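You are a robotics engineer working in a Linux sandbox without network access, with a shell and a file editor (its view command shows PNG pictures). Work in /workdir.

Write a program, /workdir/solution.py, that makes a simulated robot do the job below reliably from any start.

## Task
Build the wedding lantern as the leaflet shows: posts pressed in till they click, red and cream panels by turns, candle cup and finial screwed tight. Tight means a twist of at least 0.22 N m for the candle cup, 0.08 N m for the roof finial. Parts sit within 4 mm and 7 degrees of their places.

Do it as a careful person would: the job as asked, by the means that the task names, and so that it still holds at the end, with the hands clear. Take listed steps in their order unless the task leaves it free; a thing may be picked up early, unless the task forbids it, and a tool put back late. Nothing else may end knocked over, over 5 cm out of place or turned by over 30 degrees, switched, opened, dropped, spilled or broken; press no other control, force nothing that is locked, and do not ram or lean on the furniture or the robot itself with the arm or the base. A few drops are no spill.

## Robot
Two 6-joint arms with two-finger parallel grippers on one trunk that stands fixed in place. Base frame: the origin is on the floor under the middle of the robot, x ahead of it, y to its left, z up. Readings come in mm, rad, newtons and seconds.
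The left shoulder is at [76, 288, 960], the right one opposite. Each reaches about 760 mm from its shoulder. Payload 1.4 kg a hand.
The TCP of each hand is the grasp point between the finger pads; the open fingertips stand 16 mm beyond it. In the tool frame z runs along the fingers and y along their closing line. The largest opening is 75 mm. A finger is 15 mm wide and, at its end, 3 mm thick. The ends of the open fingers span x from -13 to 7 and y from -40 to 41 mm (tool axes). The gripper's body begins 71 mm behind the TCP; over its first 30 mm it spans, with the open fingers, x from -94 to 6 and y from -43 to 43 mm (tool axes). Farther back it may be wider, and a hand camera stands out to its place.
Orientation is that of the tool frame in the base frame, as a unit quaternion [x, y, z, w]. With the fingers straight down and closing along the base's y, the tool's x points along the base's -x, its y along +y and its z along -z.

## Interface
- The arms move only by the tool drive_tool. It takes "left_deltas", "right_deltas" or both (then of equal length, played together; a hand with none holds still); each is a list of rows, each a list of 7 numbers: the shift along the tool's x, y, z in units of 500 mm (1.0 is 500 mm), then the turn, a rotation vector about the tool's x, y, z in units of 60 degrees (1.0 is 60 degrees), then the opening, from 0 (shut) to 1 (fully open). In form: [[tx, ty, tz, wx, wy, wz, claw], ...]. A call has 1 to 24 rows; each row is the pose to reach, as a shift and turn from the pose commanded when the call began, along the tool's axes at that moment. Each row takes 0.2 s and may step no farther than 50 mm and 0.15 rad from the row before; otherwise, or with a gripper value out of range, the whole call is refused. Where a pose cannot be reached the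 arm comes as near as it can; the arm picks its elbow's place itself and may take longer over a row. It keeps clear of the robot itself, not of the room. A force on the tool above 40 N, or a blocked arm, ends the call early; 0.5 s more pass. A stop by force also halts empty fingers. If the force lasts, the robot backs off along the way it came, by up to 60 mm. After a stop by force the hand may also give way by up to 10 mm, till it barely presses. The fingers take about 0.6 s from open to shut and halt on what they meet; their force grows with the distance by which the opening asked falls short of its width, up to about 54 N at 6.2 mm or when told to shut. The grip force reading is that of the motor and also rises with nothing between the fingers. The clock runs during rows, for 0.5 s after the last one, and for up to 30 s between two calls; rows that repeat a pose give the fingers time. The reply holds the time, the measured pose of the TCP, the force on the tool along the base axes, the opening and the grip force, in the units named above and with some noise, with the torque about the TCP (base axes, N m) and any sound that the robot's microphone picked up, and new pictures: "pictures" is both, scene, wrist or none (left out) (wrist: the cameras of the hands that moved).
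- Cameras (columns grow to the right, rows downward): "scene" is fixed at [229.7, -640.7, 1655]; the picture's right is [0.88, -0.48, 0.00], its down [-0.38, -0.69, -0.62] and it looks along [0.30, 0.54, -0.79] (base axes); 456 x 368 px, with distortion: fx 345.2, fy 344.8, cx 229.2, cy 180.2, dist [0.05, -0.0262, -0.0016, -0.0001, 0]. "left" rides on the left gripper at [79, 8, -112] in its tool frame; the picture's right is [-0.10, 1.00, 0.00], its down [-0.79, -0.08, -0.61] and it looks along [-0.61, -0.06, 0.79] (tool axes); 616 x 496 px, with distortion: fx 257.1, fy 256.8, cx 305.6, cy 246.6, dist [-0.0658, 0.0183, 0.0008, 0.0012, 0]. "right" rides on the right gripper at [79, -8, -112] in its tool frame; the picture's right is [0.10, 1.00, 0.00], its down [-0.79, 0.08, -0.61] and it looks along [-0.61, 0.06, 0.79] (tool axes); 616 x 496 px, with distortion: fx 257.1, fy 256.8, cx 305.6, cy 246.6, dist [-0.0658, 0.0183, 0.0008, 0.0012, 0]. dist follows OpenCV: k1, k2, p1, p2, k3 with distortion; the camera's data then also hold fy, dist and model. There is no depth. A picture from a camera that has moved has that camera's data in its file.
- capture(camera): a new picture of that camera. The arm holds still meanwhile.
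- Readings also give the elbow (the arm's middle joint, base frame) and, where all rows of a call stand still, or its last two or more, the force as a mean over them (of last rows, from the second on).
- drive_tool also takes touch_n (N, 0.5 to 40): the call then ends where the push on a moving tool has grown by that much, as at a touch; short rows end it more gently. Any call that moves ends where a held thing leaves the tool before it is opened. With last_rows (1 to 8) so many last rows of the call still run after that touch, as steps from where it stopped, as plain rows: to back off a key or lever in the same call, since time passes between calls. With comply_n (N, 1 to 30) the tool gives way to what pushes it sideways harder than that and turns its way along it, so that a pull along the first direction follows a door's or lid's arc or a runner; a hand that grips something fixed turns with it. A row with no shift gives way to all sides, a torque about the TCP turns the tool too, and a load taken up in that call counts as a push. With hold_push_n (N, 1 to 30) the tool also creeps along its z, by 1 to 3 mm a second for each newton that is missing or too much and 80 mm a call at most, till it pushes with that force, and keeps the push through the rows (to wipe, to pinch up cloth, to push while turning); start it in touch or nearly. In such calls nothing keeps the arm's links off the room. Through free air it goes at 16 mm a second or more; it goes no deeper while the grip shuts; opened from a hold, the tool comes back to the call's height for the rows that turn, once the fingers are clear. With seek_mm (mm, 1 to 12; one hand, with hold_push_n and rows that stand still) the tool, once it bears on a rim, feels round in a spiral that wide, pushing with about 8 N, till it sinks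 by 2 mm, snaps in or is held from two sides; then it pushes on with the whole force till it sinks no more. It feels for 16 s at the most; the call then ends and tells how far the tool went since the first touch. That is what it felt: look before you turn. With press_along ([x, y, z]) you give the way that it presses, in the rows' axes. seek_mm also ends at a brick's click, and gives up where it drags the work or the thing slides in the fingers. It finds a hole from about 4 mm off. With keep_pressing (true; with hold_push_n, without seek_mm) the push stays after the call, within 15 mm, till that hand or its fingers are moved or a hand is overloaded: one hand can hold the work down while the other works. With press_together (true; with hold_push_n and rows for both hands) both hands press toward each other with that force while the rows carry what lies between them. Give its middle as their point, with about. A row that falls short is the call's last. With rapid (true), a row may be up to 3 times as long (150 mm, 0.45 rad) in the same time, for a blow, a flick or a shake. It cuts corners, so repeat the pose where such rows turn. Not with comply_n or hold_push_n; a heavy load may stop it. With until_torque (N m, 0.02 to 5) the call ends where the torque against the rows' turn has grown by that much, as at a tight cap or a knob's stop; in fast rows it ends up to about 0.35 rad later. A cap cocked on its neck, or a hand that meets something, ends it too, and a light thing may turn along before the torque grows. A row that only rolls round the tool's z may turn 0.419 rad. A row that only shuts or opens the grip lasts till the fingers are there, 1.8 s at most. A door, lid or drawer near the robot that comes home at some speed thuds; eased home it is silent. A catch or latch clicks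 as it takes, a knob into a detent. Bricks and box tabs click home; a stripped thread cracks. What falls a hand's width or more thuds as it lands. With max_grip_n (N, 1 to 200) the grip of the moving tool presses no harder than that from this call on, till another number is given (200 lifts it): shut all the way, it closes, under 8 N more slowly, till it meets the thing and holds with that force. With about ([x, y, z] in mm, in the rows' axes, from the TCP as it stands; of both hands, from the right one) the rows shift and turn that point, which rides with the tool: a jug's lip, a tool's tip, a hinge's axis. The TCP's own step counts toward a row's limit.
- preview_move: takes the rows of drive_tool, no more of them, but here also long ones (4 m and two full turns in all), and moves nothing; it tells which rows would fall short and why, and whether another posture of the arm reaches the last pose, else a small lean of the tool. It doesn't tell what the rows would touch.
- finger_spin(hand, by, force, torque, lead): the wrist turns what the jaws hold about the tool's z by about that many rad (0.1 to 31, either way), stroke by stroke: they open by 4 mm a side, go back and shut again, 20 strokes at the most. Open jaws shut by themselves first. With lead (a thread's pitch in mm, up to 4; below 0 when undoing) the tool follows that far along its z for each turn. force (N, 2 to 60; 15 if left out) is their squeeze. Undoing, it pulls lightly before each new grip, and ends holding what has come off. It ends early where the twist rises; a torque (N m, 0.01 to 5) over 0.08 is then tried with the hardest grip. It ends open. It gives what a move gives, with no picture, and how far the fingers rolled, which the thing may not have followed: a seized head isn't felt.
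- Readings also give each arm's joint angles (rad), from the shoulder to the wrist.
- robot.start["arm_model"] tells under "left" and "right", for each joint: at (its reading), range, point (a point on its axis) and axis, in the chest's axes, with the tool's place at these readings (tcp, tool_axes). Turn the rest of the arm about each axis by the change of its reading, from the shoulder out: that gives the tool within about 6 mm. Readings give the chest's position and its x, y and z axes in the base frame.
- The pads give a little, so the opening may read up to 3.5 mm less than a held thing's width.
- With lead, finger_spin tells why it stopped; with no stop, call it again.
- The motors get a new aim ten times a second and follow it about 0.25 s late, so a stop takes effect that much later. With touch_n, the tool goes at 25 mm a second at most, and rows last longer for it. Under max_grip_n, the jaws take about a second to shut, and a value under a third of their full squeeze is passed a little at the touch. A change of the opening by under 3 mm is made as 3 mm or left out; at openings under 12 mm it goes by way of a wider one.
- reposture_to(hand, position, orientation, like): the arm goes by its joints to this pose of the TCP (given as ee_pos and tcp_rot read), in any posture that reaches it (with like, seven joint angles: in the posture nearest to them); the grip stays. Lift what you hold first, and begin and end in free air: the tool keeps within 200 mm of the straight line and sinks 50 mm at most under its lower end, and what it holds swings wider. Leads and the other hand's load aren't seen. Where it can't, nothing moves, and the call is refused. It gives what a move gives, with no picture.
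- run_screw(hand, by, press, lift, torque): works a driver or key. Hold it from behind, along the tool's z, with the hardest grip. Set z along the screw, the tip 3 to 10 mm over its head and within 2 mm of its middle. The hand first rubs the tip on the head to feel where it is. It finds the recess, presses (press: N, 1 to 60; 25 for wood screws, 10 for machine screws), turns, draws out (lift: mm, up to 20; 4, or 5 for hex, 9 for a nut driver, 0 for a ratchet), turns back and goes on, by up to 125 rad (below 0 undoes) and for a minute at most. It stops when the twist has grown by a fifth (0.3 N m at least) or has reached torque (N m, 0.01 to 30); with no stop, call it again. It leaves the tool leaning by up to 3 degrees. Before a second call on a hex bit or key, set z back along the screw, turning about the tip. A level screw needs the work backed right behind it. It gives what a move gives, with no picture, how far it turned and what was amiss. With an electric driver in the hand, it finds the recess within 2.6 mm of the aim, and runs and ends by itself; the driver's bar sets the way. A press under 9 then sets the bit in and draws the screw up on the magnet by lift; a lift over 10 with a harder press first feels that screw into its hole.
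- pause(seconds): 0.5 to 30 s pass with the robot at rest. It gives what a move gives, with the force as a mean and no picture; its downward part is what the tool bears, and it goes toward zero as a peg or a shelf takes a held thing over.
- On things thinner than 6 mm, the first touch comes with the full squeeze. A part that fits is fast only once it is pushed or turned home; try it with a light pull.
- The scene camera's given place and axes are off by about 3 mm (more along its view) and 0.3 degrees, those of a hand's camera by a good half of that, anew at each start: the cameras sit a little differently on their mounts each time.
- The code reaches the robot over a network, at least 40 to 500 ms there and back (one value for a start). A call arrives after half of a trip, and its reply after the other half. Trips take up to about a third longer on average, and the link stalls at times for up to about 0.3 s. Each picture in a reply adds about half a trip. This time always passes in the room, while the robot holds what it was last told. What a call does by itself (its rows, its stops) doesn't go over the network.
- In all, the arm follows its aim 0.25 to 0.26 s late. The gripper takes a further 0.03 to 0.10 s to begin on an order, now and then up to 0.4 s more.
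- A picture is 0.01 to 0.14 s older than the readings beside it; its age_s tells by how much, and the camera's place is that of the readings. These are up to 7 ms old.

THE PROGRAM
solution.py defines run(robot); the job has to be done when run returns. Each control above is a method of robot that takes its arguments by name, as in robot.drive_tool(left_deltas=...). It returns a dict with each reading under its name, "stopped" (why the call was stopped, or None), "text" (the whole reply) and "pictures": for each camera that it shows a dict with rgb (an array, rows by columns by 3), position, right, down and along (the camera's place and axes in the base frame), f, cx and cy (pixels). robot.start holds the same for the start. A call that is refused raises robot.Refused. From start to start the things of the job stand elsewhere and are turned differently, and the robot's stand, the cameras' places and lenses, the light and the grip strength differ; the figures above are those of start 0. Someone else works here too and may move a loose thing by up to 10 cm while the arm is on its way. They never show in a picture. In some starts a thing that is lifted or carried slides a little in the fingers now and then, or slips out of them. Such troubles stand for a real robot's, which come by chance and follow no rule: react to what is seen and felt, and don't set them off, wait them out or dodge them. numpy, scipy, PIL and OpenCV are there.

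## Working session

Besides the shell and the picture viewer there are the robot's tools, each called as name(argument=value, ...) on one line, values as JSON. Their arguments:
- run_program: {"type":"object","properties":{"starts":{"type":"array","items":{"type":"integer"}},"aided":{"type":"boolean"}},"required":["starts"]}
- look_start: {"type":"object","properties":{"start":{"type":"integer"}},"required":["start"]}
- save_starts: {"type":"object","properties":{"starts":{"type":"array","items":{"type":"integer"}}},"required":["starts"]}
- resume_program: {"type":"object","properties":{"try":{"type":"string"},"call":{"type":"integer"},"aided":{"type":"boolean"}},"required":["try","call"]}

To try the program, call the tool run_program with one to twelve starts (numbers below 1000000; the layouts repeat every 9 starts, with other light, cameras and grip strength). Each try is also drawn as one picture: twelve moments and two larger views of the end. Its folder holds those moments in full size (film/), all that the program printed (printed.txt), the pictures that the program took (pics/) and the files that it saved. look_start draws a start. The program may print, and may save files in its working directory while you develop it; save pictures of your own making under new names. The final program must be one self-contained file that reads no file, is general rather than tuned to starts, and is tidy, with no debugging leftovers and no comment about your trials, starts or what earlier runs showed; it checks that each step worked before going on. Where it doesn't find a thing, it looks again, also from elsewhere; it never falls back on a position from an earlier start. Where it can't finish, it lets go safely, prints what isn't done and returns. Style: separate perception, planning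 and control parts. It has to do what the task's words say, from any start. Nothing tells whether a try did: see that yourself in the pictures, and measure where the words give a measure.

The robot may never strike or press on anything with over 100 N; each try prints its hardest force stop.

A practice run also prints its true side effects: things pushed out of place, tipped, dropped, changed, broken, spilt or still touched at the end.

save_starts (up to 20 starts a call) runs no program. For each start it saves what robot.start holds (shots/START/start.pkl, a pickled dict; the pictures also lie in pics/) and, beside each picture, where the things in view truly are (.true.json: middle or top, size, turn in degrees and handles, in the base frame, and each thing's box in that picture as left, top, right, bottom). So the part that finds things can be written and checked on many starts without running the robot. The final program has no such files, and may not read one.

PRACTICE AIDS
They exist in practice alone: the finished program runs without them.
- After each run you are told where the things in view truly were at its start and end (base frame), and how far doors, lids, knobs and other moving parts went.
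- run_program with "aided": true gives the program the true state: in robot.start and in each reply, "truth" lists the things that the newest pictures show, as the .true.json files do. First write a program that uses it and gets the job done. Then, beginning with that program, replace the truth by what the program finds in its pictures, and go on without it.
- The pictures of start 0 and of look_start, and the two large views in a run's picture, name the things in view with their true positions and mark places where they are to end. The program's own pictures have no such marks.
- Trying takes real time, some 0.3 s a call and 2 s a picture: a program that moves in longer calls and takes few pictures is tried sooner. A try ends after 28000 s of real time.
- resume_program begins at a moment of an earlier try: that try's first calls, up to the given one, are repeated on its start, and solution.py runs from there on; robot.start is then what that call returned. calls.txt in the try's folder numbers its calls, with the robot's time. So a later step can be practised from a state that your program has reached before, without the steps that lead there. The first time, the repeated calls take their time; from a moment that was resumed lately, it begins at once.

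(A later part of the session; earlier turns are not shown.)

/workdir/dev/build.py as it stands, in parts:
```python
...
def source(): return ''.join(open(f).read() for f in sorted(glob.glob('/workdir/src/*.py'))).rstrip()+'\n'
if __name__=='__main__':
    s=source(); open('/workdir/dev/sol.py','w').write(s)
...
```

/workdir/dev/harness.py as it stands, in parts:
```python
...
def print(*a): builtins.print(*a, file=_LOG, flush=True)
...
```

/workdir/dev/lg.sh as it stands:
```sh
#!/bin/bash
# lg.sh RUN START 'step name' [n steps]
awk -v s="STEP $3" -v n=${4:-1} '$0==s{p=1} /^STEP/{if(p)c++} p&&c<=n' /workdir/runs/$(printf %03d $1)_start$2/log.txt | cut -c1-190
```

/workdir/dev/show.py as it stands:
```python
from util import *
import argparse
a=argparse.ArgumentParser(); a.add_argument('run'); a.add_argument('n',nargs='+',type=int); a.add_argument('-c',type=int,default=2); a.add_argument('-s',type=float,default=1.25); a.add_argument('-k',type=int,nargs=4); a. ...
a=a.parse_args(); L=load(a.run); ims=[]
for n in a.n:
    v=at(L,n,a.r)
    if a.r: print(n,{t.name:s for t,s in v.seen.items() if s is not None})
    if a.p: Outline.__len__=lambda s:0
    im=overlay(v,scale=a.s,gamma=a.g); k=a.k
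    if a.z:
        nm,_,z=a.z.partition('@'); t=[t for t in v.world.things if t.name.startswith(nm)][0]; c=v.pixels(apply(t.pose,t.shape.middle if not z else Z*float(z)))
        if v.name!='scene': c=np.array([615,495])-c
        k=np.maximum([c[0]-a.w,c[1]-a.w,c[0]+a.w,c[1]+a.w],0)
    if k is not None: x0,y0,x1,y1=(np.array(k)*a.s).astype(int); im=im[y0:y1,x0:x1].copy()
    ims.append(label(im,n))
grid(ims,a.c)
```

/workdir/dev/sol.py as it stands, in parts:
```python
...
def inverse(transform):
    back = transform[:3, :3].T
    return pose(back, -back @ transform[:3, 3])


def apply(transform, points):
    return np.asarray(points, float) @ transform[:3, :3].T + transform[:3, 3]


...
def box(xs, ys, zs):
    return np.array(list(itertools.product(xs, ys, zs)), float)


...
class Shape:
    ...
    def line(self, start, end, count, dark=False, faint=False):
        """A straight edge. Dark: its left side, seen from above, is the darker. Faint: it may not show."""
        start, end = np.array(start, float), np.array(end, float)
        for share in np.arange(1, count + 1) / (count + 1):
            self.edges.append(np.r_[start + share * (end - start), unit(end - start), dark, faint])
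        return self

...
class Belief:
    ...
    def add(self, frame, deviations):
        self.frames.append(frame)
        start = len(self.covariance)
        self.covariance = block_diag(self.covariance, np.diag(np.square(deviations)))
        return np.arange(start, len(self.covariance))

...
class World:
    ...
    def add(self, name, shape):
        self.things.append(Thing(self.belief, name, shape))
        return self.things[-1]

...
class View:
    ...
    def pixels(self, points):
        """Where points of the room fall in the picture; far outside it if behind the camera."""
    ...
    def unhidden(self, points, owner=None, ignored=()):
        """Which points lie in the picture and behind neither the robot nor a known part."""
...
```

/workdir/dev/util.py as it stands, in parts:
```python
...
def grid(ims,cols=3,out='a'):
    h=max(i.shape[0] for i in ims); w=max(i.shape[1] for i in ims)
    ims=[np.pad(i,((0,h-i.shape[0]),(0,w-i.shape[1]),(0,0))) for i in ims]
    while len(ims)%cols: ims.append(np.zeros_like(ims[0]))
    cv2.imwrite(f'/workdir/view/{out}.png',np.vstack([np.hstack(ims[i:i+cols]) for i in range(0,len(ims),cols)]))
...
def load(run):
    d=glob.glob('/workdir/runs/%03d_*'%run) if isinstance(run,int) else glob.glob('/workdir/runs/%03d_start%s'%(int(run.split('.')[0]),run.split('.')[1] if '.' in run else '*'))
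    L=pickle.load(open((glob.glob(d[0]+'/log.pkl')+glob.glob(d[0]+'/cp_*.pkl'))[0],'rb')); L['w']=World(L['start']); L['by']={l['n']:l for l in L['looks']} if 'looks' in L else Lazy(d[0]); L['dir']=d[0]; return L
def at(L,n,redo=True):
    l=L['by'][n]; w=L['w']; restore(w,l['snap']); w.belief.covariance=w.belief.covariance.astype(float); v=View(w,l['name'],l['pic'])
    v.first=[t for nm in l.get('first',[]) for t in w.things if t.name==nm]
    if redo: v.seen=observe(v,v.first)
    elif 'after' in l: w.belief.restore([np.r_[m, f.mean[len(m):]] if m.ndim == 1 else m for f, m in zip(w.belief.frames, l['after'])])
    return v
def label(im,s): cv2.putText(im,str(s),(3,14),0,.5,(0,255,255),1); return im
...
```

View /workdir/view/a.png

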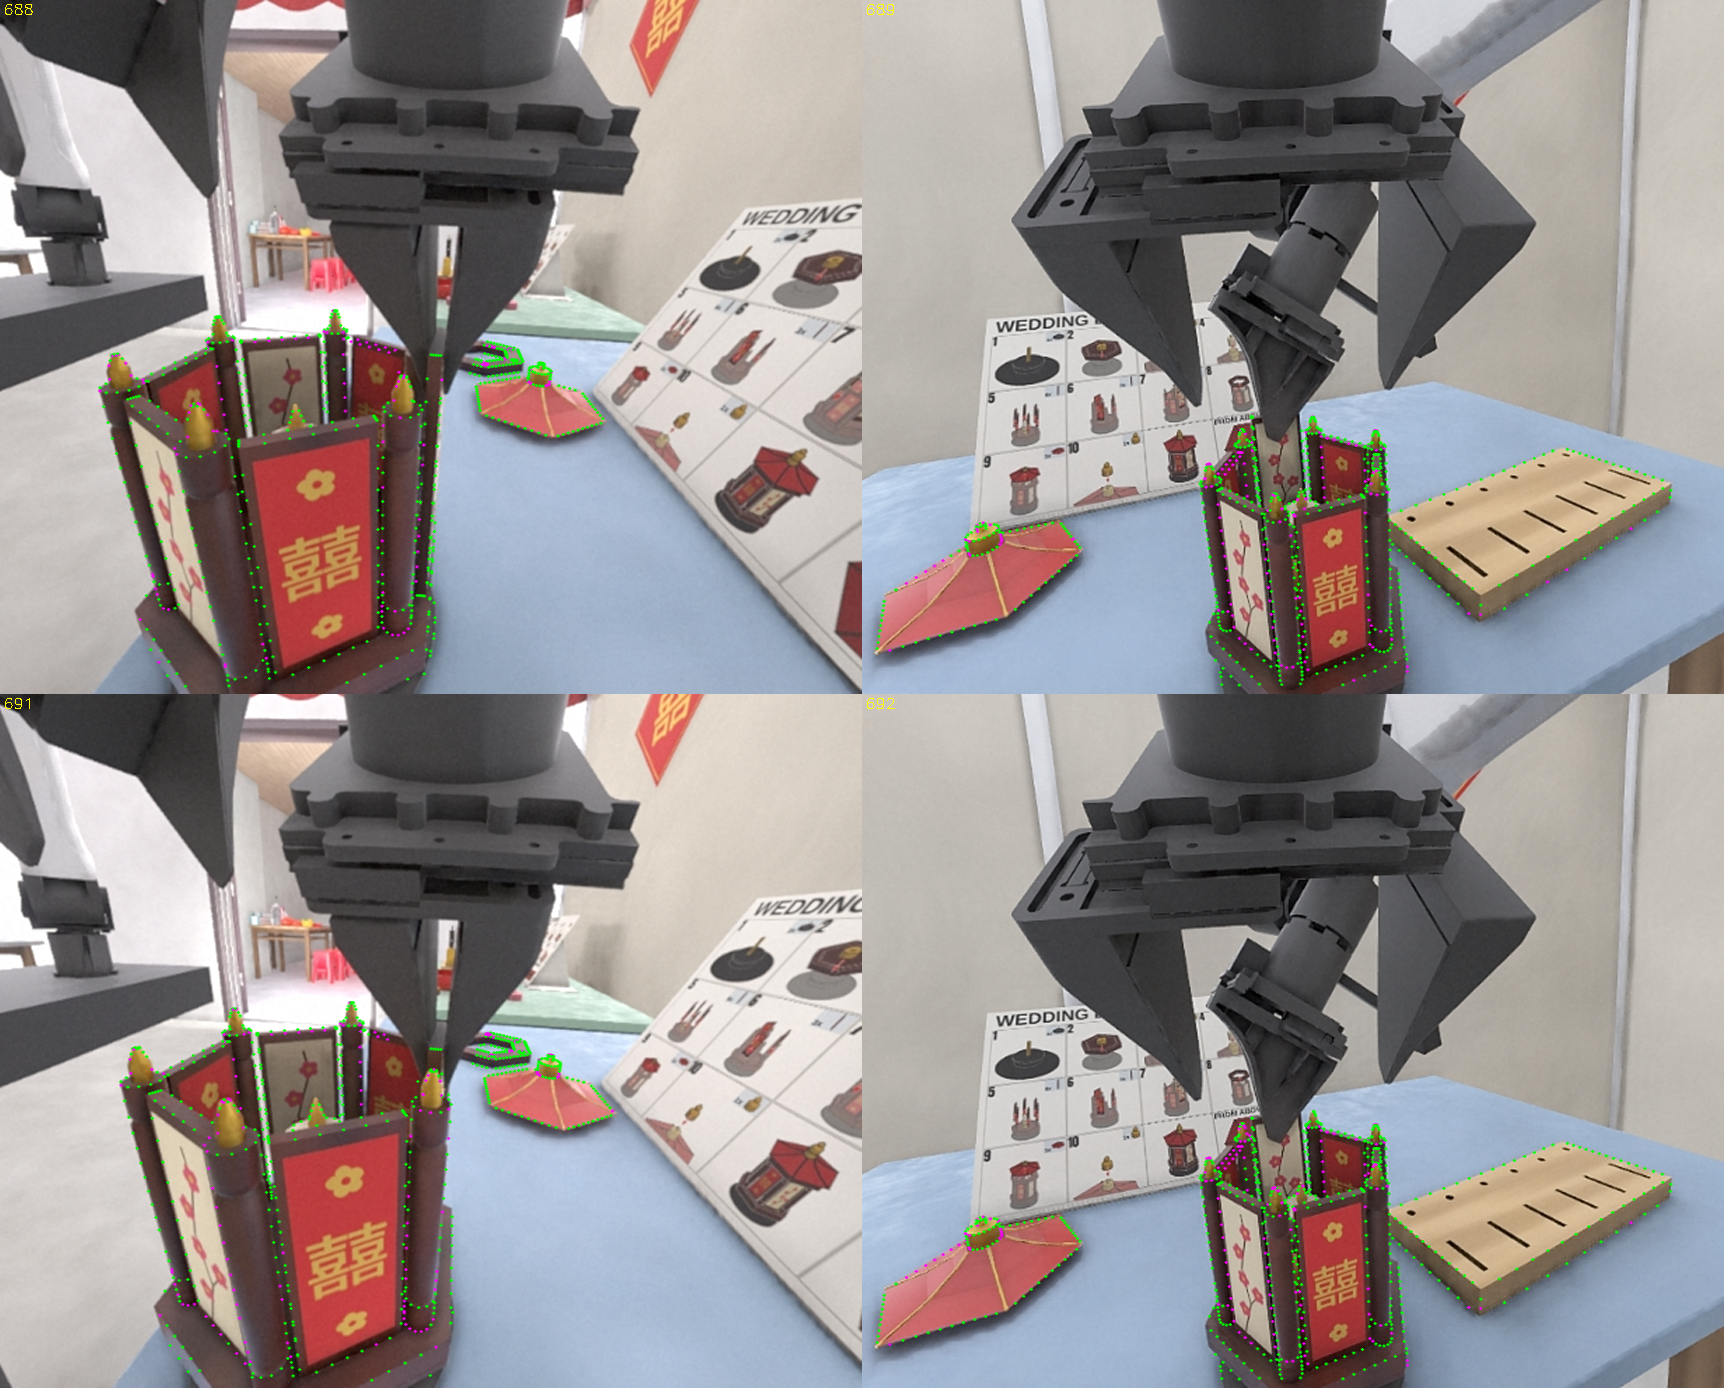

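```bash
cd /workdir/dev; for s in 9 1 2 3 4 5 6 7 8; do echo "=== $s"; ./lg.sh 24 $s 'red panel 1' 6 | grep -E "STEP|miss |offset|placed|^red|^cream" | awk '/miss /{m=$0; c++; next} /offset/{if(m!=""){print m " (" c ")"; m=""; c=0}} {print}' | sed 's/slack.*(/(/; s/^ *//' | tr '\n' ' ' | sed 's/STEP/\n/g; s/\(red\|cream\) panel [0-9]: the [a-z]* panel [0-9] /\n     !/g' | cut -c1-260; echo; done
```

```text
=== 9

 red panel 1 miss 0.42 [-0.2 -0.2 0.1 | -0.0 0.0 179.8] (9) offset [-0.5 -0.9 7.5 | 0.2 0.2 179.7] [ 1.2 -0.1  0.7] offset [-0.6 -1.0 0.4 | 0.2 0.6 179.7] [1.3 1.1 2.7] placed 2.0 [0.0 0.0 0.0 | 0.0 1.5 0.0] 
 red panel 2 miss 0.49 [0.3 -0.5 -1.1 | 0.0 0.1 -180.0] (9) offset [0.3 4.5 7.9 | 0.1 -4.5 179.8] [1.4 1.9 0.5] offset [0.3 -3.5 1.3 | 0.2 2.6 179.9] [0.8 0.3 1.1] placed -1.0 [0.0 0.0 0.0 | 0.0 0.0 -0.0] 
 red panel 3 miss 0.22 [0.1 0.3 0.2 | -0.0 0.1 -0.1] (5) offset [0.0 3.2 7.4 | 1.6 0.1 -0.0] [ 1.8 -0.3  0.4] offset [0.0 4.1 0.0 | 2.0 0.1 -0.0] [3.4 0.7 3.8] placed -1.0000000000001137 [0.0 0.0 0.0 | 0.0 0.0 0.0] 
 cream panel 1 miss 0.47 [-0.2 -0.7 0.2 | 0.3 0.3 179.9] (7) offset [-0.4 -1.4 8.3 | 0.2 1.0 180.0] [4.9 3.9 3.6] offset [-0.3 -1.7 8.3 | 0.1 -1.0 -180.0] [ 0.   0.  11.4] 
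     !doesn't go in 
     !doesn't line up miss 0.76 [-0.5 -1.3 1.3 | -0.6 -0.3 -179.7] (25) offset [0.6 -3.0 10.4 | -0.2 -2.1 -179.1] [2.1 1.6 3.8] offset [0.6 -3.2 2.8 | -0.2 -2.1 -179.2] [0.7 0.6 1.7] placed 1.0 [0.0 0.0 0.0 | 0.0 0.5 -0.0] 
 cream panel 2 miss 0.31 [0.3 -0.4 0.2 | -0.1 -0.0 0.1] (4) offset [0.4 -4.1 8.8 | -1.9 -0.1 0.1] [ 0.5 -0.1  1.4] offset [0.3 0.1 1.0 | -0.1 -0.1 0.1] [2.  0.5 4.7] placed 0.5 [0.0 0.0 0.0 | 0.0 0.0 -0.0] 
 cream panel 3 miss 0.27 [-0.3 0.6 0.3 | -0.1 0.1 0.2] (6) offset [-0.9 -2.9 12.5 | -0.9 -0.2 -0.1] [3.5 0.3 4.9] 
     !doesn't go in miss 0.46 [-0.8 -0.4 -1.0 | -0.2 0.2 0.1] (8) offset [-0.9 -0.4 12.8 | 0.5 -0.1 -0.3] [0.  0.  3.1] 
     !doesn't go in miss 0.44 [-0.9 -0.6 -1.2 | -0.3 0.2 0.1] (8) offset [-1.0 -2.8 12.2 | -0.9 -0.1 0.3] [-2.1  0.   1.6] 
     !doesn't go in miss 0.43 [-0.4 -0.8 -0.4 | 0.2 0.2 -0.1] (6) offset [-0.2 -4.0 13.7 | -0.7 0.1 -0.1] [4.2 0.5 5.8] 
     !doesn't go in miss 0.41 [0.0 -0.4 0.1 | 0.2 0.4 0.1] (7) offset [-0.3 1.0 14.2 | 1.7 0.4 -0.2] [2.3 0.4 8.6] 
     !doesn't go in 

=== 1

 red panel 1 miss 0.45 [0.3 -0.2 1.8 | 0.0 -0.0 179.9] (6) offset [-0.3 -1.2 8.7 | 0.2 0.2 179.7] [-0.6 -0.2  0.7] offset [-0.3 -1.2 -0.0 | 0.1 0.1 179.7] [-1.4 -1.   0.4] placed 1.0 [0.0 0.0 0.0 | -0.0 0.5 -0.0] 
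 red panel 2 miss 0.41 [0.8 -0.2 0.1 | 0.2 -1.0 180.0] (7) offset [0.2 4.5 8.0 | 0.2 -4.8 179.9] [0.4 0.5 1.3] offset [0.2 4.6 -0.7 | 0.2 -4.7 179.9] [-0.1  0.2  2.1] placed -0.5 [0.0 0.0 0.0 | 0.0 -0.0 0.0] 
 red panel 3 miss 0.45 [0.8 -0.2 0.9 | -0.1 0.0 -0.1] (5) offset [-0.1 -3.5 5.8 | -1.8 -0.1 -0.0] [3.1 2.  0.4] offset [-0.1 -0.0 0.5 | 0.1 -0.0 -0.0] [5.2 1.2 5.2] placed -1.0 [0.0 0.0 0.0 | 0.0 -2.0 -0.0] 
 cream panel 1 miss 0.36 [0.6 0.3 0.0 | -0.0 0.1 -179.7] (4) offset [0.1 -2.9 10.0 | -0.1 -0.7 -179.7] [0.6 1.  0.3] offset [-0.1 -3.0 1.2 | -0.0 0.7 179.9] [0.1 0.1 1. ] placed 2.0 [0.0 0.0 0.0 | -0.0 4.0 -0.0] 
 cream panel 2 miss 0.22 [0.5 0.3 -0.3 | -0.2 0.1 -0.2] (4) offset [0.4 -4.8 9.5 | -2.4 0.1 -0.1] [-0.1  1.   0.2] offset [-0.2 0.2 1.4 | -0.2 0.1 -0.1] [2.2 1.7 5.9] placed 0.0 [0.0 0.0 0.0 | 0.0 -0.0 0.0] 
 cream panel 3 miss 0.56 [0.6 0.4 -0.8 | -0.0 -0.0 0.1] (8) offset [-0.0 -5.2 8.6 | -2.8 -0.0 0.1] [-1.2 -0.2 -0.7] offset [-0.1 1.4 2.1 | 0.2 -0.2 0.2] [-0.4  0.8  1.2] placed 5.0 [0.0 1.0 5.0 | 0.0 3.5 -0.0] 
     !stands proud cream panel 3: no grip reaches the cream panel 3 cream panel 3: no grip reaches the cream panel 3 cream panel 3: no grip reaches the cream panel 3 cream panel 3: no grip reaches the cream panel 3 

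=== 2

 red panel 1 miss 0.24 [-0.6 0.4 -1.2 | -0.1 0.1 0.3] (4) offset [-0.5 0.1 8.6 | -0.6 0.0 -0.1] [2.7 0.5 0. ] offset [-0.5 -0.1 2.5 | -0.7 -0.1 -0.0] [-0.7 -0.3  0.2] placed 0.5000000000001137 [0.0 0.0 0.0 | -0.0 -0.5 -0.0] 
 red panel 2 miss 0.42 [0.3 -0.4 1.3 | 0.2 0.4 179.9] (5) offset [-0.2 -4.9 8.6 | -0.2 -3.6 -179.9] [ 0.4 -0.2  0.6] offset [-0.3 3.6 1.3 | -0.3 2.3 -179.9] [-0.2  1.6  1.1] placed -1.1368683772161603e-13 [0.0 0.0 0.0 | -0.0 0.0 -0.0] 
 red panel 3 miss 0.36 [-0.1 0.2 0.5 | -0.4 -0.1 -0.2] (4) offset [0.5 -2.2 6.6 | -0.6 0.4 -0.2] [1.8 1.3 0.2] offset [0.3 0.1 1.0 | -0.1 0.5 -0.2] [2.2 2.2 5.6] placed 1.0 [0.0 0.0 0.0 | -0.0 0.5 0.0] 
 cream panel 1 miss 0.20 [0.2 -0.0 1.2 | 0.4 -0.6 -179.8] (7) offset [-0.1 0.2 6.7 | 0.2 0.4 179.8] [-2.6 -2.5 -0.3] offset [0.2 3.3 1.2 | 0.2 -2.4 179.8] [1.9 3.1 4.1] placed 2.0 [0.0 0.0 0.0 | -0.0 0.5 -0.0] 
 cream panel 2 miss 0.24 [0.3 -0.2 -0.7 | 0.1 0.3 -179.9] (6) offset [0.3 4.6 9.7 | -0.0 4.4 -179.9] [-0.8 -0.3  1.3] offset [-0.3 3.1 2.8 | 0.1 1.0 -179.9] [ 0.6  0.1 -0.5] placed 1.0 [0.0 0.0 0.0 | 0.0 0.0 0.0] 
 cream panel 3 miss 0.13 [-0.1 0.3 -0.3 | 0.0 0.3 0.1] (6) offset [-0.1 -0.2 9.5 | -0.1 0.2 0.1] [-0.1 -0.2  1.3] offset [-0.1 0.3 0.4 | 0.1 0.2 0.1] [2.1 0.6 3.2] placed -0.9999999999998863 [0.0 0.0 0.0 | 0.0 0.0 0.0] 

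=== 3

 red panel 1 miss 0.34 [0.3 0.2 -1.0 | 0.5 -0.0 -0.3] (6) offset [-0.1 -1.1 9.7 | -0.8 0.1 0.1] [-4.2 -0.4 -0.3] offset [-0.4 -1.0 0.7 | -0.7 0.1 0.4] [ 0.7 -0.2  0.2] placed -1.1368683772161603e-13 [0.0 0.0 0.0 | 0.0 1.0 -0.0] 
 red panel 2 miss 0.38 [1.1 -0.3 0.5 | 0.3 -0.2 -180.0] (4) offset [0.1 -3.8 8.8 | -0.1 2.4 179.9] [0.2 0.8 1.1] offset [0.0 -4.5 1.0 | -0.0 4.4 179.9] [4.9 3.6 4. ] placed 0.5 [0.0 0.0 0.0 | -0.0 -3.5 0.0] 
 red panel 3 miss 0.47 [0.1 0.9 -0.3 | 0.2 -0.0 -0.2] (5) offset [-0.0 -4.7 9.1 | -2.2 -0.2 -0.1] [-2.1 -1.2 -0.4] offset [0.0 0.2 1.0 | 0.3 -0.2 -0.0] [1.5 0.3 3.2] placed -0.5 [0.0 0.0 0.0 | -0.0 1.5 0.0] 
 cream panel 1 miss 0.62 [-0.5 -0.6 -0.9 | 0.1 -0.6 -179.9] (9) offset [0.5 0.4 12.8 | 0.4 -0.1 -179.8] [2.3 3.4 6.7] 
     !doesn't go in miss 0.36 [-0.5 0.1 -1.1 | 0.0 0.6 -179.9] (5) offset [-0.4 -1.4 8.6 | 0.6 0.2 -179.9] [-0.5  0.  -0.7] offset [-0.1 -1.6 2.0 | 0.7 0.1 -179.9] [-0.6 -0.2  0.9] placed 0.5 [0.0 0.0 0.0 | -0.0 0.5 -0.0] 
 cream panel 2 miss 0.46 [-0.2 -0.1 0.5 | -0.2 0.6 -180.0] (4) offset [0.1 0.2 8.4 | -0.1 0.7 -179.9] [-0.4  0.3  1.9] offset [0.0 0.0 1.3 | 0.0 0.7 -179.9] [-2.3 -1.2  3.2] placed -0.5000000000001137 [0.0 0.0 0.0 | 0.0 0.0 -0.0] 
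 cream panel 3 miss 0.47 [-0.0 -0.7 -1.9 | -0.4 0.1 -0.0] (5) offset [-0.1 4.8 8.2 | 2.7 0.0 -0.0] [3.3 1.6 0.5] offset [-0.1 5.4 -0.3 | 2.9 -0.1 -0.0] [4.3 0.5 1.7] placed -1.0000000000001137 [0.0 0.0 0.0 | 0.0 0.0 -0.0] 

=== 4

 red panel 1 miss 0.48 [0.7 0.4 -0.0 | -0.1 -0.6 -179.9] (6) offset [-0.2 0.5 13.3 | 0.2 -1.0 -179.8] [2.1 2.1 5.9] 
     !doesn't go in miss 0.12 [-0.1 0.1 0.1 | -0.5 -0.9 -180.0] (6) offset [-0.1 2.5 7.5 | -0.4 0.4 -180.0] [1.8 2.5 0.6] offset [0.1 -3.1 1.7 | -0.1 -1.7 -180.0] [ 0.4 -0.3  0.8] placed 0.0 [0.0 0.0 0.0 | 0.0 -0.0 0.0] 
 red panel 2 miss 0.40 [-0.5 -0.5 -0.2 | 0.4 0.3 179.8] (3) offset [-0.1 4.2 8.4 | 0.5 2.7 -179.9] [0.5 0.7 1. ] offset [-0.3 4.1 4.6 | 0.1 2.4 -179.9] [3.1 1.4 9.6] 
     !doesn't go in miss 0.41 [-0.4 0.5 0.9 | 0.3 -0.2 179.8] (4) offset [-0.2 1.2 13.4 | 0.6 -0.1 179.8] [ 2.3  1.5 10.6] 
     !doesn't go in miss 0.38 [-0.5 0.3 -0.9 | -0.1 -0.1 -180.0] (5) offset [0.2 3.3 7.4 | -0.2 -1.9 180.0] [-2.4 -1.3  0.1] offset [-0.2 3.3 2.8 | -0.4 -1.9 179.9] [-0.9 -0.3  1.8] placed -1.0 [0.0 0.0 0.0 | 0.0 -0.0 -0.0] 
 red panel 3 miss 0.34 [1.0 -0.6 -0.3 | -0.2 -0.0 -0.1] (6) offset [-0.2 -1.7 13.0 | 0.0 -0.1 -0.0] [3.6 1.4 7.5] 
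     !doesn't go in miss 0.28 [-0.3 -0.5 0.4 | -0.2 0.3 0.2] (4) offset [-0.2 3.8 11.1 | 1.7 0.2 0.2] [-0.5 -0.3  1.9] 
     !doesn't go in miss 0.24 [0.2 -0.2 -0.5 | -0.0 0.3 -0.1] (5) offset [0.0 -0.2 10.2 | -0.3 0.2 -0.1] [ 1.5 -0.2  1.5] offset [-0.1 4.0 3.0 | 2.2 0.1 -0.2] [ 0.3 -0.6  0.7] placed -1.0 [0.0 0.0 0.0 | 0.0 2.0 -0.0] 
 cream panel 1 miss 0.15 [1.0 0.2 -0.2 | -0.3 -0.2 179.9] (5) offset [0.2 1.6 12.1 | -0.4 0.5 180.0] [2.8 1.9 6.3] 
     !doesn't go in miss 0.25 [0.0 0.3 0.4 | -0.3 -0.2 -179.9] (4) offset [0.1 -0.6 10.9 | -0.2 -0.4 -179.9] [0.  0.4 1.4] offset [0.1 -1.0 2.4 | -0.2 -0.5 -179.9] [-0.2 -0.3  1.8] placed 4.000000000000114 [-0.0 1.0 4.0 | 0.0 0.0 0.0] 
     !stands proud cream panel 1: there is no free way for the arm cream panel 1: there is no free way for the arm cream panel 1: there is no free way for the arm 

=== 5

 red panel 1 miss 0.33 [0.5 -0.4 0.1 | 0.0 -0.2 0.2] (4) offset [0.0 3.9 11.7 | 1.3 0.3 0.2] [0.3 0.  1.6] 
     !doesn't go in miss 0.58 [0.8 -0.8 1.9 | -0.2 -0.1 0.1] (9) offset [-0.1 1.8 11.8 | 0.5 -0.0 0.0] [-0.7  0.5  3.7] 
     !doesn't go in miss 0.34 [-0.2 1.1 1.0 | 0.3 0.2 0.2] (3) offset [-0.2 3.9 9.8 | 1.6 -0.2 0.4] [1.1 0.2 0.1] offset [-0.2 1.2 0.8 | 0.3 -0.2 0.3] [1.5 0.  1. ] placed 2.0 [0.0 0.0 0.0 | -0.0 1.5 -0.0] 
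 red panel 2 miss 0.72 [-0.9 -0.7 1.3 | -0.2 0.0 -179.9] (10) offset [-0.3 0.2 9.0 | 0.1 0.1 -179.8] [0.3 0.7 1.1] offset [-0.4 3.6 -0.0 | -0.1 1.4 -179.9] [1.3 0.9 0.2] placed 0.0 [0.0 0.0 0.0 | 0.0 2.0 -0.0] 
 red panel 3 miss 0.27 [-0.2 0.2 -0.2 | -0.6 0.2 0.1] (6) offset [0.4 0.7 5.4 | 0.9 0.2 -0.4] [2.7 0.6 0.7] offset [-0.2 0.1 1.2 | -0.2 0.2 -0.3] [1.8 0.9 4.6] placed 0.9999999999998863 [0.0 0.0 0.0 | 0.0 0.5 -0.0] 
 cream panel 1 miss 0.44 [-0.5 -0.8 0.4 | 0.2 0.0 180.0] (6) offset [0.3 -1.1 10.7 | -0.6 0.3 179.9] [1.4 0.5 0.6] offset [-0.2 -1.0 0.9 | 0.4 -0.2 -180.0] [-2.  -1.1 -1. ] placed 2.0 [0.0 0.0 0.0 | 0.0 1.5 0.0] 
 cream panel 2 miss 0.49 [0.4 -0.5 -1.1 | -0.1 0.5 180.0] (7) offset [-0.3 -2.0 10.2 | 0.2 1.3 180.0] [-1.  -0.1  0.4] offset [-0.3 -2.2 1.3 | -0.0 -1.3 -180.0] [ 0.8 -0.1 -0.1] placed 1.5 [0.0 0.0 0.0 | 0.0 -0.0 0.0] 
 cream panel 3 miss 0.39 [-0.6 -0.3 0.5 | -0.0 0.3 0.1] (5) offset [-0.1 -0.5 8.7 | -0.2 0.2 0.1] [ 0.8 -0.7  0.4] offset [-0.1 -0.5 0.2 | -0.3 0.1 0.1] [0.7 0.1 1.5] placed -1.0 [0.0 0.0 0.0 | 0.0 3.0 -0.0] 

=== 6

 red panel 1 miss 0.48 [0.3 -0.8 0.0 | 0.0 -0.4 -179.9] (11) offset [-0.4 0.8 7.8 | -0.1 -0.2 -179.9] [0.7 1.1 1.3] offset [-0.3 2.8 1.3 | -0.0 1.7 -179.9] [-0.8 -1.2  1.2] placed 0.0 [0.0 0.0 0.0 | 0.0 0.0 0.0] 
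 red panel 2 miss 0.43 [0.1 0.6 0.9 | 0.3 0.1 179.8] (4) offset [0.1 2.7 9.9 | 0.3 -0.8 179.9] [4.9 2.6 7. ] offset [-0.2 2.6 9.9 | 0.7 -0.7 179.9] [-2.4  0.4 17.6] 
     !doesn't go in miss 0.47 [-0.8 -0.3 0.5 | 0.0 0.4 179.9] (9) offset [-6.4 2.0 10.0 | 1.8 -1.0 180.0] [0.5 2.  0.7] offset [-6.9 5.1 9.5 | 2.3 -3.2 179.9] [ 1.6  1.1 13.4] 
     !doesn't go in 
     !doesn't line up 
     !doesn't line up 
     !doesn't line up 

=== 7

 red panel 1 miss 0.43 [-0.8 0.0 -1.2 | -0.3 -0.4 -179.9] (6) offset [-0.6 2.0 8.4 | -0.2 0.5 -180.0] [0.  2.3 1.2] offset [0.1 -1.5 2.6 | 0.2 -0.8 -180.0] [3.5 4.  5. ] placed -0.4999999999998863 [0.0 0.0 0.0 | 0.0 0.5 -0.0] 
 red panel 2 miss 0.22 [-0.1 0.2 0.4 | 0.1 -0.1 179.9] (4) offset [-0.2 4.4 7.0 | 0.0 -3.9 179.8] [-2.1 -0.2  0.5] offset [-0.5 4.4 0.9 | 0.2 -3.5 179.8] [3.1 3.3 8.2] placed -0.5 [0.0 0.0 0.0 | 0.0 0.0 -0.0] 
 red panel 3 miss 0.29 [0.3 0.2 -0.4 | -0.1 -0.1 0.1] (5) offset [0.2 3.3 9.1 | 1.9 -0.1 0.1] [ 2.  -0.6 -0.1] offset [0.2 -0.2 0.8 | -0.1 -0.2 0.0] [1.1 0.7 1. ] placed -1.0 [0.0 0.0 0.0 | 0.0 0.0 0.0] 
 cream panel 1 miss 0.48 [0.1 -0.6 -0.6 | -0.2 -0.3 -180.0] (4) offset [0.1 -1.5 10.2 | -0.2 -1.1 -180.0] [4.5 3.2 5.2] offset [-0.1 -2.8 2.4 | -0.1 -1.5 -180.0] [-1.9 -0.4  0. ] placed -0.5 [0.0 0.0 0.0 | 0.0 0.0 0.0] 
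 cream panel 2 miss 0.23 [-0.4 -0.2 0.2 | 0.2 0.1 -0.1] (3) offset [0.4 -5.3 9.0 | -2.4 -0.4 -0.1] [-3.2 -2.2 -0.3] offset [0.3 0.2 0.9 | 0.1 -0.4 -0.1] [ 0.4 -0.1  5. ] placed 2.0000000000001137 [0.0 0.0 0.0 | 0.0 0.5 0.0] 
 cream panel 3 miss 0.48 [0.4 0.5 0.0 | 0.7 0.2 0.1] (5) offset [-0.3 4.2 11.8 | 2.2 0.2 0.1] [2.7 0.4 4.8] 
     !doesn't go in miss 0.40 [0.5 0.5 1.0 | 0.6 0.1 0.2] (6) offset [0.1 4.3 11.7 | 2.5 0.0 -0.0] [ 3.8 -1.1  7.3] 
     !doesn't go in miss 0.27 [-0.1 0.5 0.6 | 0.2 -0.0 -0.0] (5) offset [-0.1 4.4 11.6 | 2.0 -0.1 0.1] [1.5 0.6 3.3] 
     !doesn't go in miss 0.37 [0.3 -0.1 0.5 | 0.3 -0.1 0.1] (3) offset [-0.1 4.2 11.3 | 1.9 -0.1 0.2] [ 1.1 -0.6  3. ] 
     !doesn't go in miss 0.40 [0.1 0.4 1.5 | 0.1 0.1 0.2] (4) offset [0.0 5.1 12.4 | 2.9 -0.5 0.0] [-2.1 -1.3  2.3] 
     !doesn't go in 

=== 8

 red panel 1 miss 0.35 [-0.1 0.2 -1.5 | 0.2 0.5 179.6] (3) offset [-0.3 2.6 8.5 | 0.1 -0.7 179.9] [1.7 2.7 1.6] offset [0.2 3.1 1.7 | -0.4 -1.4 179.9] [0.9 2.1 2.8] placed 0.5 [0.0 0.0 0.0 | 0.0 -0.0 0.0] 
 red panel 2 miss 0.31 [-0.0 -0.6 -0.5 | -0.4 0.9 -179.8] (5) offset [-0.2 -2.8 9.8 | -0.9 0.0 -179.8] [0.5 0.9 0.1] offset [-0.1 -2.9 0.8 | -1.0 -0.0 -179.8] [2.9 1.7 2.9] placed -1.0 [0.0 0.0 0.0 | 0.0 -0.5 -0.0] 
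 red panel 3 miss 0.26 [0.0 -0.4 -0.4 | -0.1 0.2 0.2] (5) offset [-0.1 -0.3 8.8 | -0.4 0.1 0.1] [0.8 0.1 0.5] offset [-0.1 0.1 1.6 | 0.0 0.1 0.0] [-0.1 -0.5  0.9] placed -1.0 [0.0 0.0 0.0 | -0.0 -3.5 0.0] 
 cream panel 1 miss 0.44 [0.2 -0.2 -0.1 | 0.2 -0.3 -180.0] (9) offset [0.1 -2.8 9.5 | -0.3 1.1 179.9] [ 0.   1.3 -0.4] offset [-0.0 -4.4 1.8 | -0.2 3.5 179.9] [ 0.7 -0.3  1.9] placed -0.5 [0.0 0.0 0.0 | -0.0 -1.0 0.0] 
 cream panel 2 miss 0.47 [-0.6 0.5 0.4 | 0.2 0.1 -0.2] (6) offset [0.3 -2.5 7.7 | -0.4 -0.2 -0.2] [1.5 0.5 1. ] offset [0.4 -4.8 0.6 | -2.0 -0.2 -0.2] [0.8 0.3 1.2] placed 0.5 [0.0 0.0 0.0 | 0.0 0.5 -0.0] 
 cream panel 3 miss 0.42 [0.0 -0.4 -0.2 | -0.2 -0.1 -0.2] (5) offset [-0.3 2.9 11.3 | 0.9 -0.2 -0.0] [0.6 0.4 1.7] 
     !doesn't go in miss 0.12 [0.1 0.9 0.4 | 0.7 0.1 0.1] (7) offset [-0.4 0.9 11.8 | 0.8 0.1 0.1] [ 4.4 -0.9  6. ] 
     !doesn't go in miss 0.37 [-0.8 -0.0 -0.9 | -0.1 0.2 0.1] (9) offset [-0.8 2.5 12.8 | 1.5 0.2 -0.1] [4.8 0.7 6.9] 
     !doesn't go in miss 0.36 [0.4 -0.0 -0.5 | 0.4 0.0 0.1] (7) offset [-0.2 2.0 13.1 | 1.5 -0.0 -0.1] [3.9 1.9 4.9] 
     !doesn't go in miss 0.34 [0.0 -0.4 1.1 | 0.3 0.0 0.1] (6) offset [-0.4 2.5 13.0 | 1.7 0.1 -0.1] [-1.1 -1.4  5.2] 
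     !doesn't go in 
```

```bash
cd /workdir/dev; ./lg.sh 24 9 'cream panel 1' | head -70 | cut -c1-170
```

```text
STEP cream panel 1
  look #490 right cream panel 1 True n50 a0.90 d[-0.2 -0.7 -0.2] seen 8 missed [] 0.3s
  look #492 right cream panel 1 True n50 a0.90 d[ 0.1  0.8 -0.7] seen 6 missed [] 0.2s
  look #499 right seen 11 missed ['red panel 1'] 0.3s
  look #500 left seen 10 missed [] 0.3s
     slip? [(np.float64(0.73), 49), (np.float64(0.5), 56)] [34.9 0.0 105.9 | 116.4 -116.5 -20.4]
     held [35.6 0.6 114.4 | 115.0 -117.0 -20.6] 4.0
  look #502 right deck True n63 a0.78 d[ 0.8 -1.2  0.2] cream panel 1 True n49 a0.80 d[-0.1  0.1 -0. ] seen 13 missed ['red panel 1'] 0.3s
  look #503 left deck True n69 a0.87 d[ 0.2 -0.1  0. ] cream panel 1 True n59 a0.63 d[ 0.2 -0.1  0.4] seen 10 missed [] 0.2s
     miss 2.55 [1.8 2.7 4.0 | -0.2 0.9 -179.4] slack 0.13
  look #505 right deck True n63 a0.84 d[ 0.1  0.2 -0.1] cream panel 1 True n49 a0.84 d[-0.1  0.1  0. ] seen 14 missed [] 0.4s
  look #506 left deck True n63 a0.86 d[ 0. -0. -0.] cream panel 1 True n59 a0.59 d[ 0.1 -0.1 -0.1] seen 11 missed [] 0.2s
     miss 0.35 [-0.1 0.6 0.1 | -0.2 0.2 -179.8] slack 0.12
  look #508 right deck True n48 a0.83 d[ 0.  -0.5 -0. ] cream panel 1 True n49 a0.82 d[-0.1  0.1  0. ] seen 13 missed ['red panel 1'] 0.3s
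  look #509 left deck True n63 a0.89 d[-0.   0.1 -0.1] cream panel 1 True n59 a0.71 d[ 0.1  0.2 -0.4] seen 10 missed ['red panel 3'] 0.2s
     miss 1.36 [1.4 -0.3 -1.3 | -0.5 -0.3 -179.9] slack 0.11
  look #511 right deck True n61 a0.84 d[ 0.5 -0.4 -0.2] cream panel 1 None n10 a0.80 d[ 0.  0. -0.] seen 11 missed ['red panel 1'] 0.3s
  look #512 left deck True n75 a0.96 d[-0.1 -0.   0. ] cream panel 1 True n59 a0.51 d[ 0.1  0.  -0.1] seen 11 missed [] 0.2s
     miss 0.68 [0.4 -0.9 0.1 | -0.3 -0.5 -179.9] slack 0.09
  look #514 right deck True n59 a0.81 d[-0.1 -0.  -0.1] cream panel 1 None n10 a0.70 d[ 0.  0. -0.] seen 11 missed ['red panel 1'] 0.3s
  look #515 left deck True n75 a0.96 d[-0.  0.  0.] cream panel 1 True n59 a0.49 d[ 0.2  0.1 -0.1] seen 11 missed [] 0.2s
     miss 0.84 [0.5 -1.3 0.4 | -0.3 -0.7 -180.0] slack 0.09
  look #517 right deck True n59 a0.85 d[ 0. -0. -0.] cream panel 1 None n10 a0.40 d[ 0.  0. -0.] seen 11 missed ['red panel 1'] 0.2s
  look #518 left deck True n75 a0.95 d[-0.  0.  0.] cream panel 1 True n59 a0.53 d[ 0.1  0.1 -0.1] seen 11 missed [] 0.2s
     miss 0.83 [0.5 -1.4 0.4 | -0.3 -0.8 -180.0] slack 0.09
  look #520 right deck True n61 a0.84 d[-0.4  0.6 -0.3] cream panel 1 None n10 a0.40 d[-0. -0. -0.] seen 11 missed ['red panel 1'] 0.3s
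  look #521 left deck True n75 a0.95 d[ 0. -0. -0.] cream panel 1 True n59 a0.58 d[ 0.1  0.  -0.1] seen 11 missed [] 0.2s
     miss 0.47 [-0.2 -0.7 0.2 | 0.3 0.3 179.9] slack 0.10
  look #523 right deck True n60 a0.82 d[ 0.1 -0.  -0.1] cream panel 1 None n7 a0.14 d[-0. -0.  0.] seen 11 missed ['red panel 1'] 0.3s
  look #524 left deck True n69 a0.93 d[ 0. -0. -0.] cream panel 1 True n48 a0.75 d[ 0.5  0.1 -1.4] seen 11 missed [] 0.2s
     offset [-0.4 -1.4 8.3 | 0.2 1.0 180.0] [4.9 3.9 3.6]
  look #526 right deck True n61 a0.87 d[-0.2 -0.7 -2.1] cream panel 1 None n7 a0.14 d[-0. -0. -0.] seen 11 missed ['red panel 1'] 0.3s
  look #527 left deck True n69 a0.94 d[ 0. -0. -0.] cream panel 1 True n48 a0.75 d[-0.7 -0.3 -1.4] seen 11 missed [] 0.2s
     offset [-0.3 -1.7 8.3 | 0.1 -1.0 -180.0] [ 0.   0.  11.4]
cream panel 1: the cream panel 1 doesn't go in
  look #532 right seen 11 missed ['red panel 1'] 0.3s
  look #533 left seen 10 missed ['red panel 1'] 0.2s
     slip? [(np.float64(0.86), 50), (np.float64(0.52), 58)] [35.2 0.9 114.9 | 114.5 -117.6 -20.2]
     held [37.7 0.8 109.5 | 112.9 -116.3 -22.6] 4.0
  look #535 right deck True n60 a0.87 d[ 0.9 -0.8  0.2] cream panel 1 True n47 a0.81 d[-0.   0.1  0. ] seen 13 missed ['red panel 1'] 0.3s
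  look #536 left deck True n63 a0.89 d[-0. -0. -0.] cream panel 1 True n54 a0.61 d[-0. -0. -0.] seen 10 missed [] 0.2s
     miss 2.32 [2.0 2.2 2.9 | 0.4 0.8 -180.0] slack 0.15
  look #538 right deck True n61 a0.79 d[-0.1  0.5 -0. ] cream panel 1 True n47 a0.87 d[-0.   0.1  0. ] seen 13 missed ['red panel 1'] 0.3s
  look #539 left deck True n63 a0.94 d[-0. -0. -0.] cream panel 1 True n53 a0.75 d[-0. -0.  0.] seen 10 missed [] 0.2s
     miss 0.64 [-0.5 0.9 -0.6 | 0.2 -0.0 179.9] slack 0.10
  look #541 right deck True n51 a0.75 d[-0.  -1.1  0.3] cream panel 1 True n26 a0.69 d[-0.  0.  0.] seen 12 missed ['red panel 1'] 0.3s
  look #542 left deck True n69 a0.94 d[-0. -0. -0.] cream panel 1 True n53 a0.75 d[0. 0. 0.] seen 10 missed ['red panel 3'] 0.2s
     miss 0.58 [0.1 0.0 -0.6 | 0.2 -0.1 179.9] slack 0.10
  look #544 right deck True n58 a0.83 d[ 0.5 -0.8 -0.3] cream panel 1 None n8 a0.50 d[ 0.  0. -0.] seen 11 missed ['red panel 1'] 0.3s
  look #545 left deck True n75 a0.95 d[ 0. -0. -0.] cream panel 1 True n54 a0.67 d[0.1 0.  0. ] seen 11 missed [] 0.2s
     miss 1.73 [2.2 -1.5 0.9 | -0.1 0.6 179.9] slack 0.10
  look #547 right deck True n58 a0.81 d[ 0.3 -0.6  0.2] cream panel 1 None n7 a0.57 d[-0. -0. -0.] seen 11 missed ['red panel 1'] 0.3s
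  look #548 left deck True n75 a0.96 d[ 0. -0. -0.] cream panel 1 True n54 a0.59 d[ 0.2  0.1 -0.1] seen 11 missed [] 0.2s
     miss 1.23 [1.6 -1.6 0.4 | -0.2 -0.6 -179.8] slack 0.01
  look #550 right deck True n56 a0.84 d[-0.1  0.1 -0.4] cream panel 1 None n8 a0.50 d[ 0.  0. -0.] seen 11 missed ['red panel 1'] 0.3s
  look #551 left deck True n75 a0.95 d[ 0. -0. -0.] cream panel 1 True n54 a0.78 d[0.2 0.1 0. ] seen 11 missed [] 0.2s
     miss 1.32 [0.9 -1.7 2.1 | -0.3 -0.7 -179.8] slack 0.09
  look #553 right deck True n58 a0.83 d[-0.   0.5 -0.1] cream panel 1 None n8 a0.50 d[ 0.  0. -0.] seen 11 missed ['red panel 1'] 0.3s
  look #554 left deck True n75 a0.95 d[ 0. -0. -0.] cream panel 1 True n54 a0.65 d[0.2 0.1 0. ] seen 11 missed [] 0.2s
     miss 1.00 [0.6 -1.8 1.1 | -0.4 -0.8 -179.7] slack 0.10
  look #556 right deck True n58 a0.86 d[-0.3  0.3 -0.1] cream panel 1 None n8 a0.50 d[-0. -0. -0.] seen 12 missed [] 0.3s
  look #557 left deck True n75 a0.95 d[ 0. -0. -0.] cream panel 1 True n54 a0.67 d[0.1 0.  0. ] seen 11 missed [] 0.2s
     miss 1.32 [-0.3 -2.1 0.8 | 0.6 0.9 179.9] slack 0.09
  look #559 right deck True n58 a0.86 d[-0.   0.2 -0.1] cream panel 1 None n8 a0.50 d[-0. -0. -0.] seen 11 missed ['red panel 1'] 0.3s
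  look #560 left deck True n75 a0.96 d[-0. -0. -0.] cream panel 1 True n54 a0.57 d[ 0.2  0.1 -0. ] seen 11 missed [] 0.2s
     miss 1.08 [-0.6 -1.8 0.4 | 0.7 0.7 179.9] slack 0.11
  look #562 right deck True n58 a0.88 d[ 0.2 -0.2 -0.1] cream panel 1 None n8 a0.88 d[ 0.  0. -0.] seen 11 missed ['red panel 1'] 0.4s
  look #563 left deck True n75 a0.95 d[ 0. -0. -0.] cream panel 1 True n54 a0.59 d[ 0.2  0.1 -0. ] seen 11 missed [] 0.2s
     miss 1.04 [-0.7 -1.4 0.3 | 0.8 0.4 179.9] slack 0.03
  look #565 right deck True n59 a0.85 d[-0.3 -0.2  0.1] cream panel 1 None n8 a0.38 d[ 0.  0. -0.] seen 11 missed ['red panel 1'] 0.4s
```

```bash
cd /workdir/dev; python3 show.py 24.9 500 503 512 527 502 505 511 526 -s 2.2 -c 4 -z "cream panel 1" -w 110 -g .6
```

```text
(no output)
```

View /workdir/view/a.png

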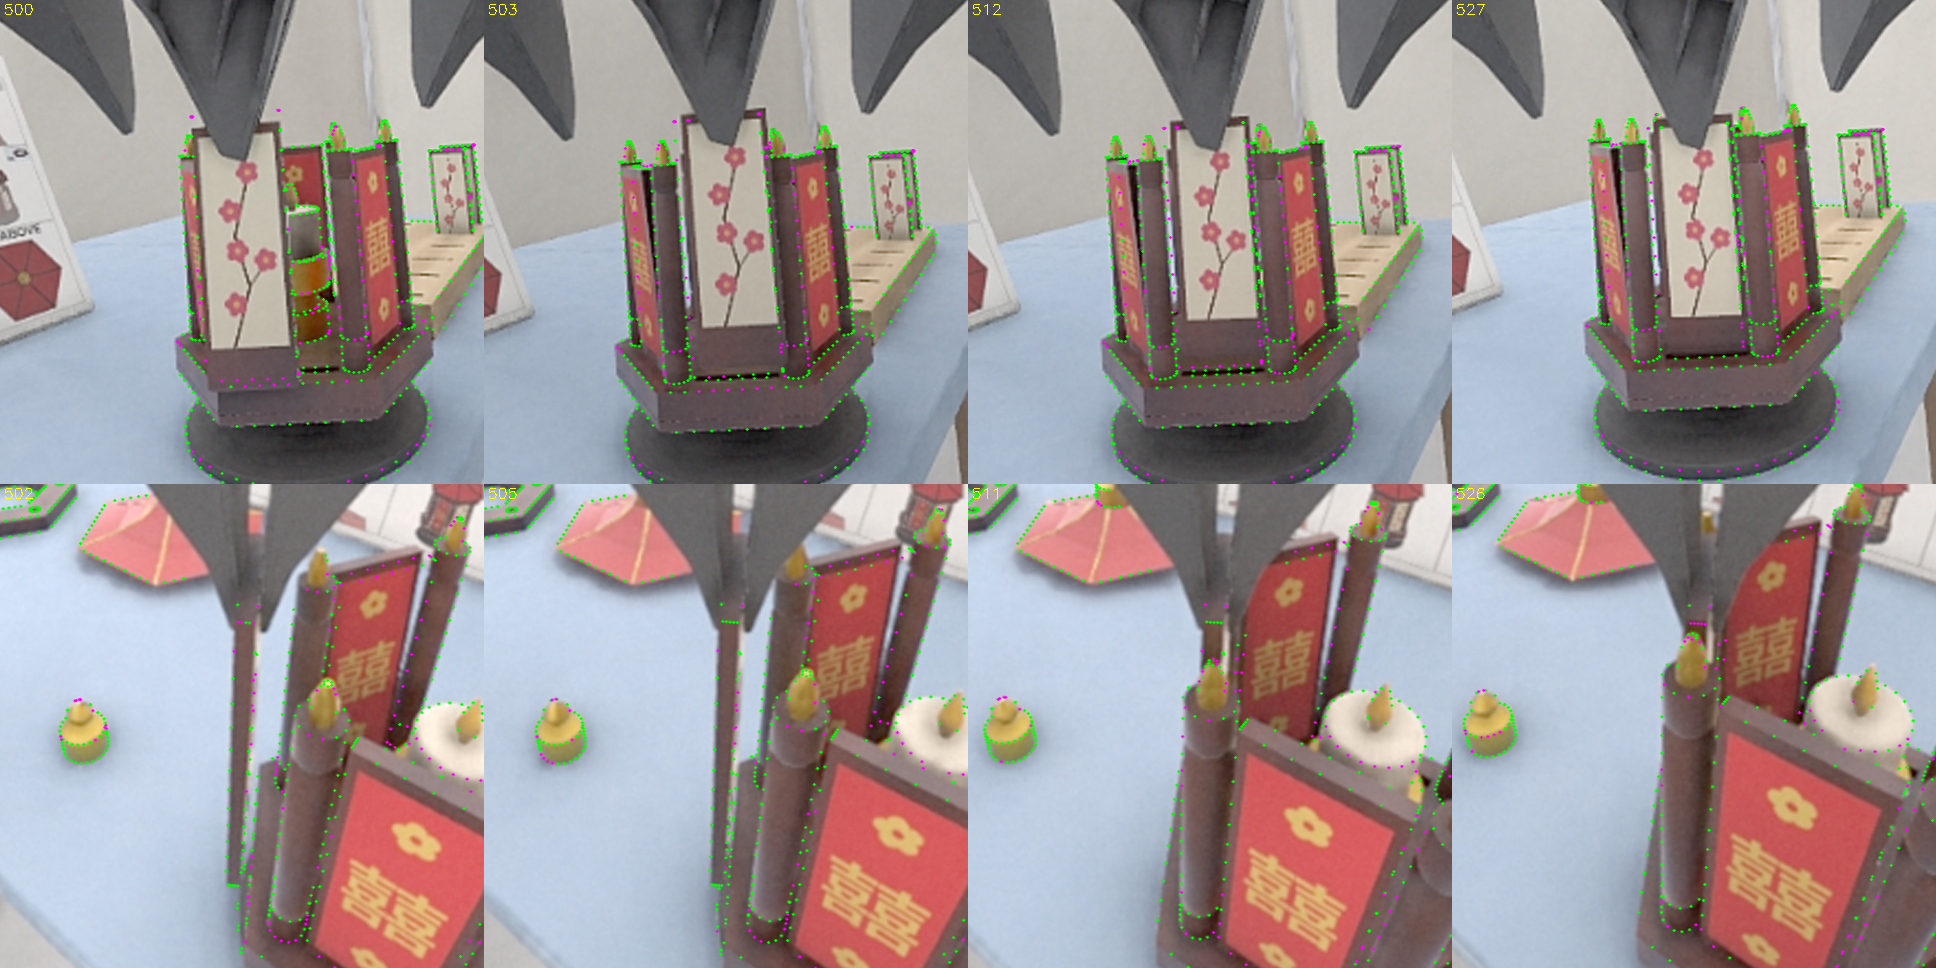

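```bash
cd /workdir/dev; cat > t10.py <<'EOF'
from util import *
# rectified face-on views of panels whose pose is well known (rack or seated)
def face(v,T,s=6,g=.6):
    e=apply(inverse(T),v.camera.place); sg=np.sign(e[0])
    a=np.arange(-26,26,1/s); z=np.arange(122,-6,-1/s); P=apply(T,a[None,:,None]*Y*sg+z[:,None,None]*Z+X*2.5*sg)
    im=cv2.remap(v.rgb,v.pixels(P).astype(np.float32),None,cv2.INTER_CUBIC)[...,::-1]; im=(255*(np.clip(im,0,255)/255.)**g).astype(np.uint8).copy()
    for k in range(0,122,5):
        y=int((122-k)*s); cv2.line(im,(0,y),(10,y),(0,255,255)); cv2.putText(im,str(k),(12,y+4),0,.35,(0,0,255))
    for k in range(-25,26,5):
        x=int((k+26)*s); cv2.line(im,(x,im.shape[0]-10),(x,im.shape[0]),(0,255,255)); cv2.line(im,(x,0),(x,8),(0,255,255))
    return im
if __name__=='__main__':
    L=load('24.2'); c=[]
    for n in L['by']:
        v=at(L,n,False)
        for t in v.world.panels:
            if not t.found or isinstance(t.parent,Arm): continue
            e=apply(inverse(t.pose),v.camera.place)-Z*60; d=np.linalg.norm(e)
            if abs(e[0])/d<.6: continue
            vis=v.unhidden(apply(t.pose,box([2.5*np.sign(e[0])],(-19,0,19),(24,60,90,115))),t).mean()
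            if vis>.95: c.append((d/(abs(e[0])/d),n,t.name,t.parent.name))
    c.sort(); ims=[]; used=set()
    for d,n,nm,p in c:
        if (nm,p) in used: continue
        used.add((nm,p)); v=at(L,n,False); t=[t for t in v.world.panels if t.name==nm][0]; ims.append(label(face(v,t.pose),n)); print(d,n,nm,p)
        if len(ims)==6: break
    grid(ims,6)
EOF
python3 t10.py
```

```text
245.24034065984338 588 red panel 2 deck
395.7280856629327 429 red panel 1 rack
405.77571400947176 544 cream panel 3 rack
429.5305155035115 570 cream panel 1 rack
544.0018662308581 481 red panel 2 rack
582.7047133410762 588 cream panel 2 rack
```

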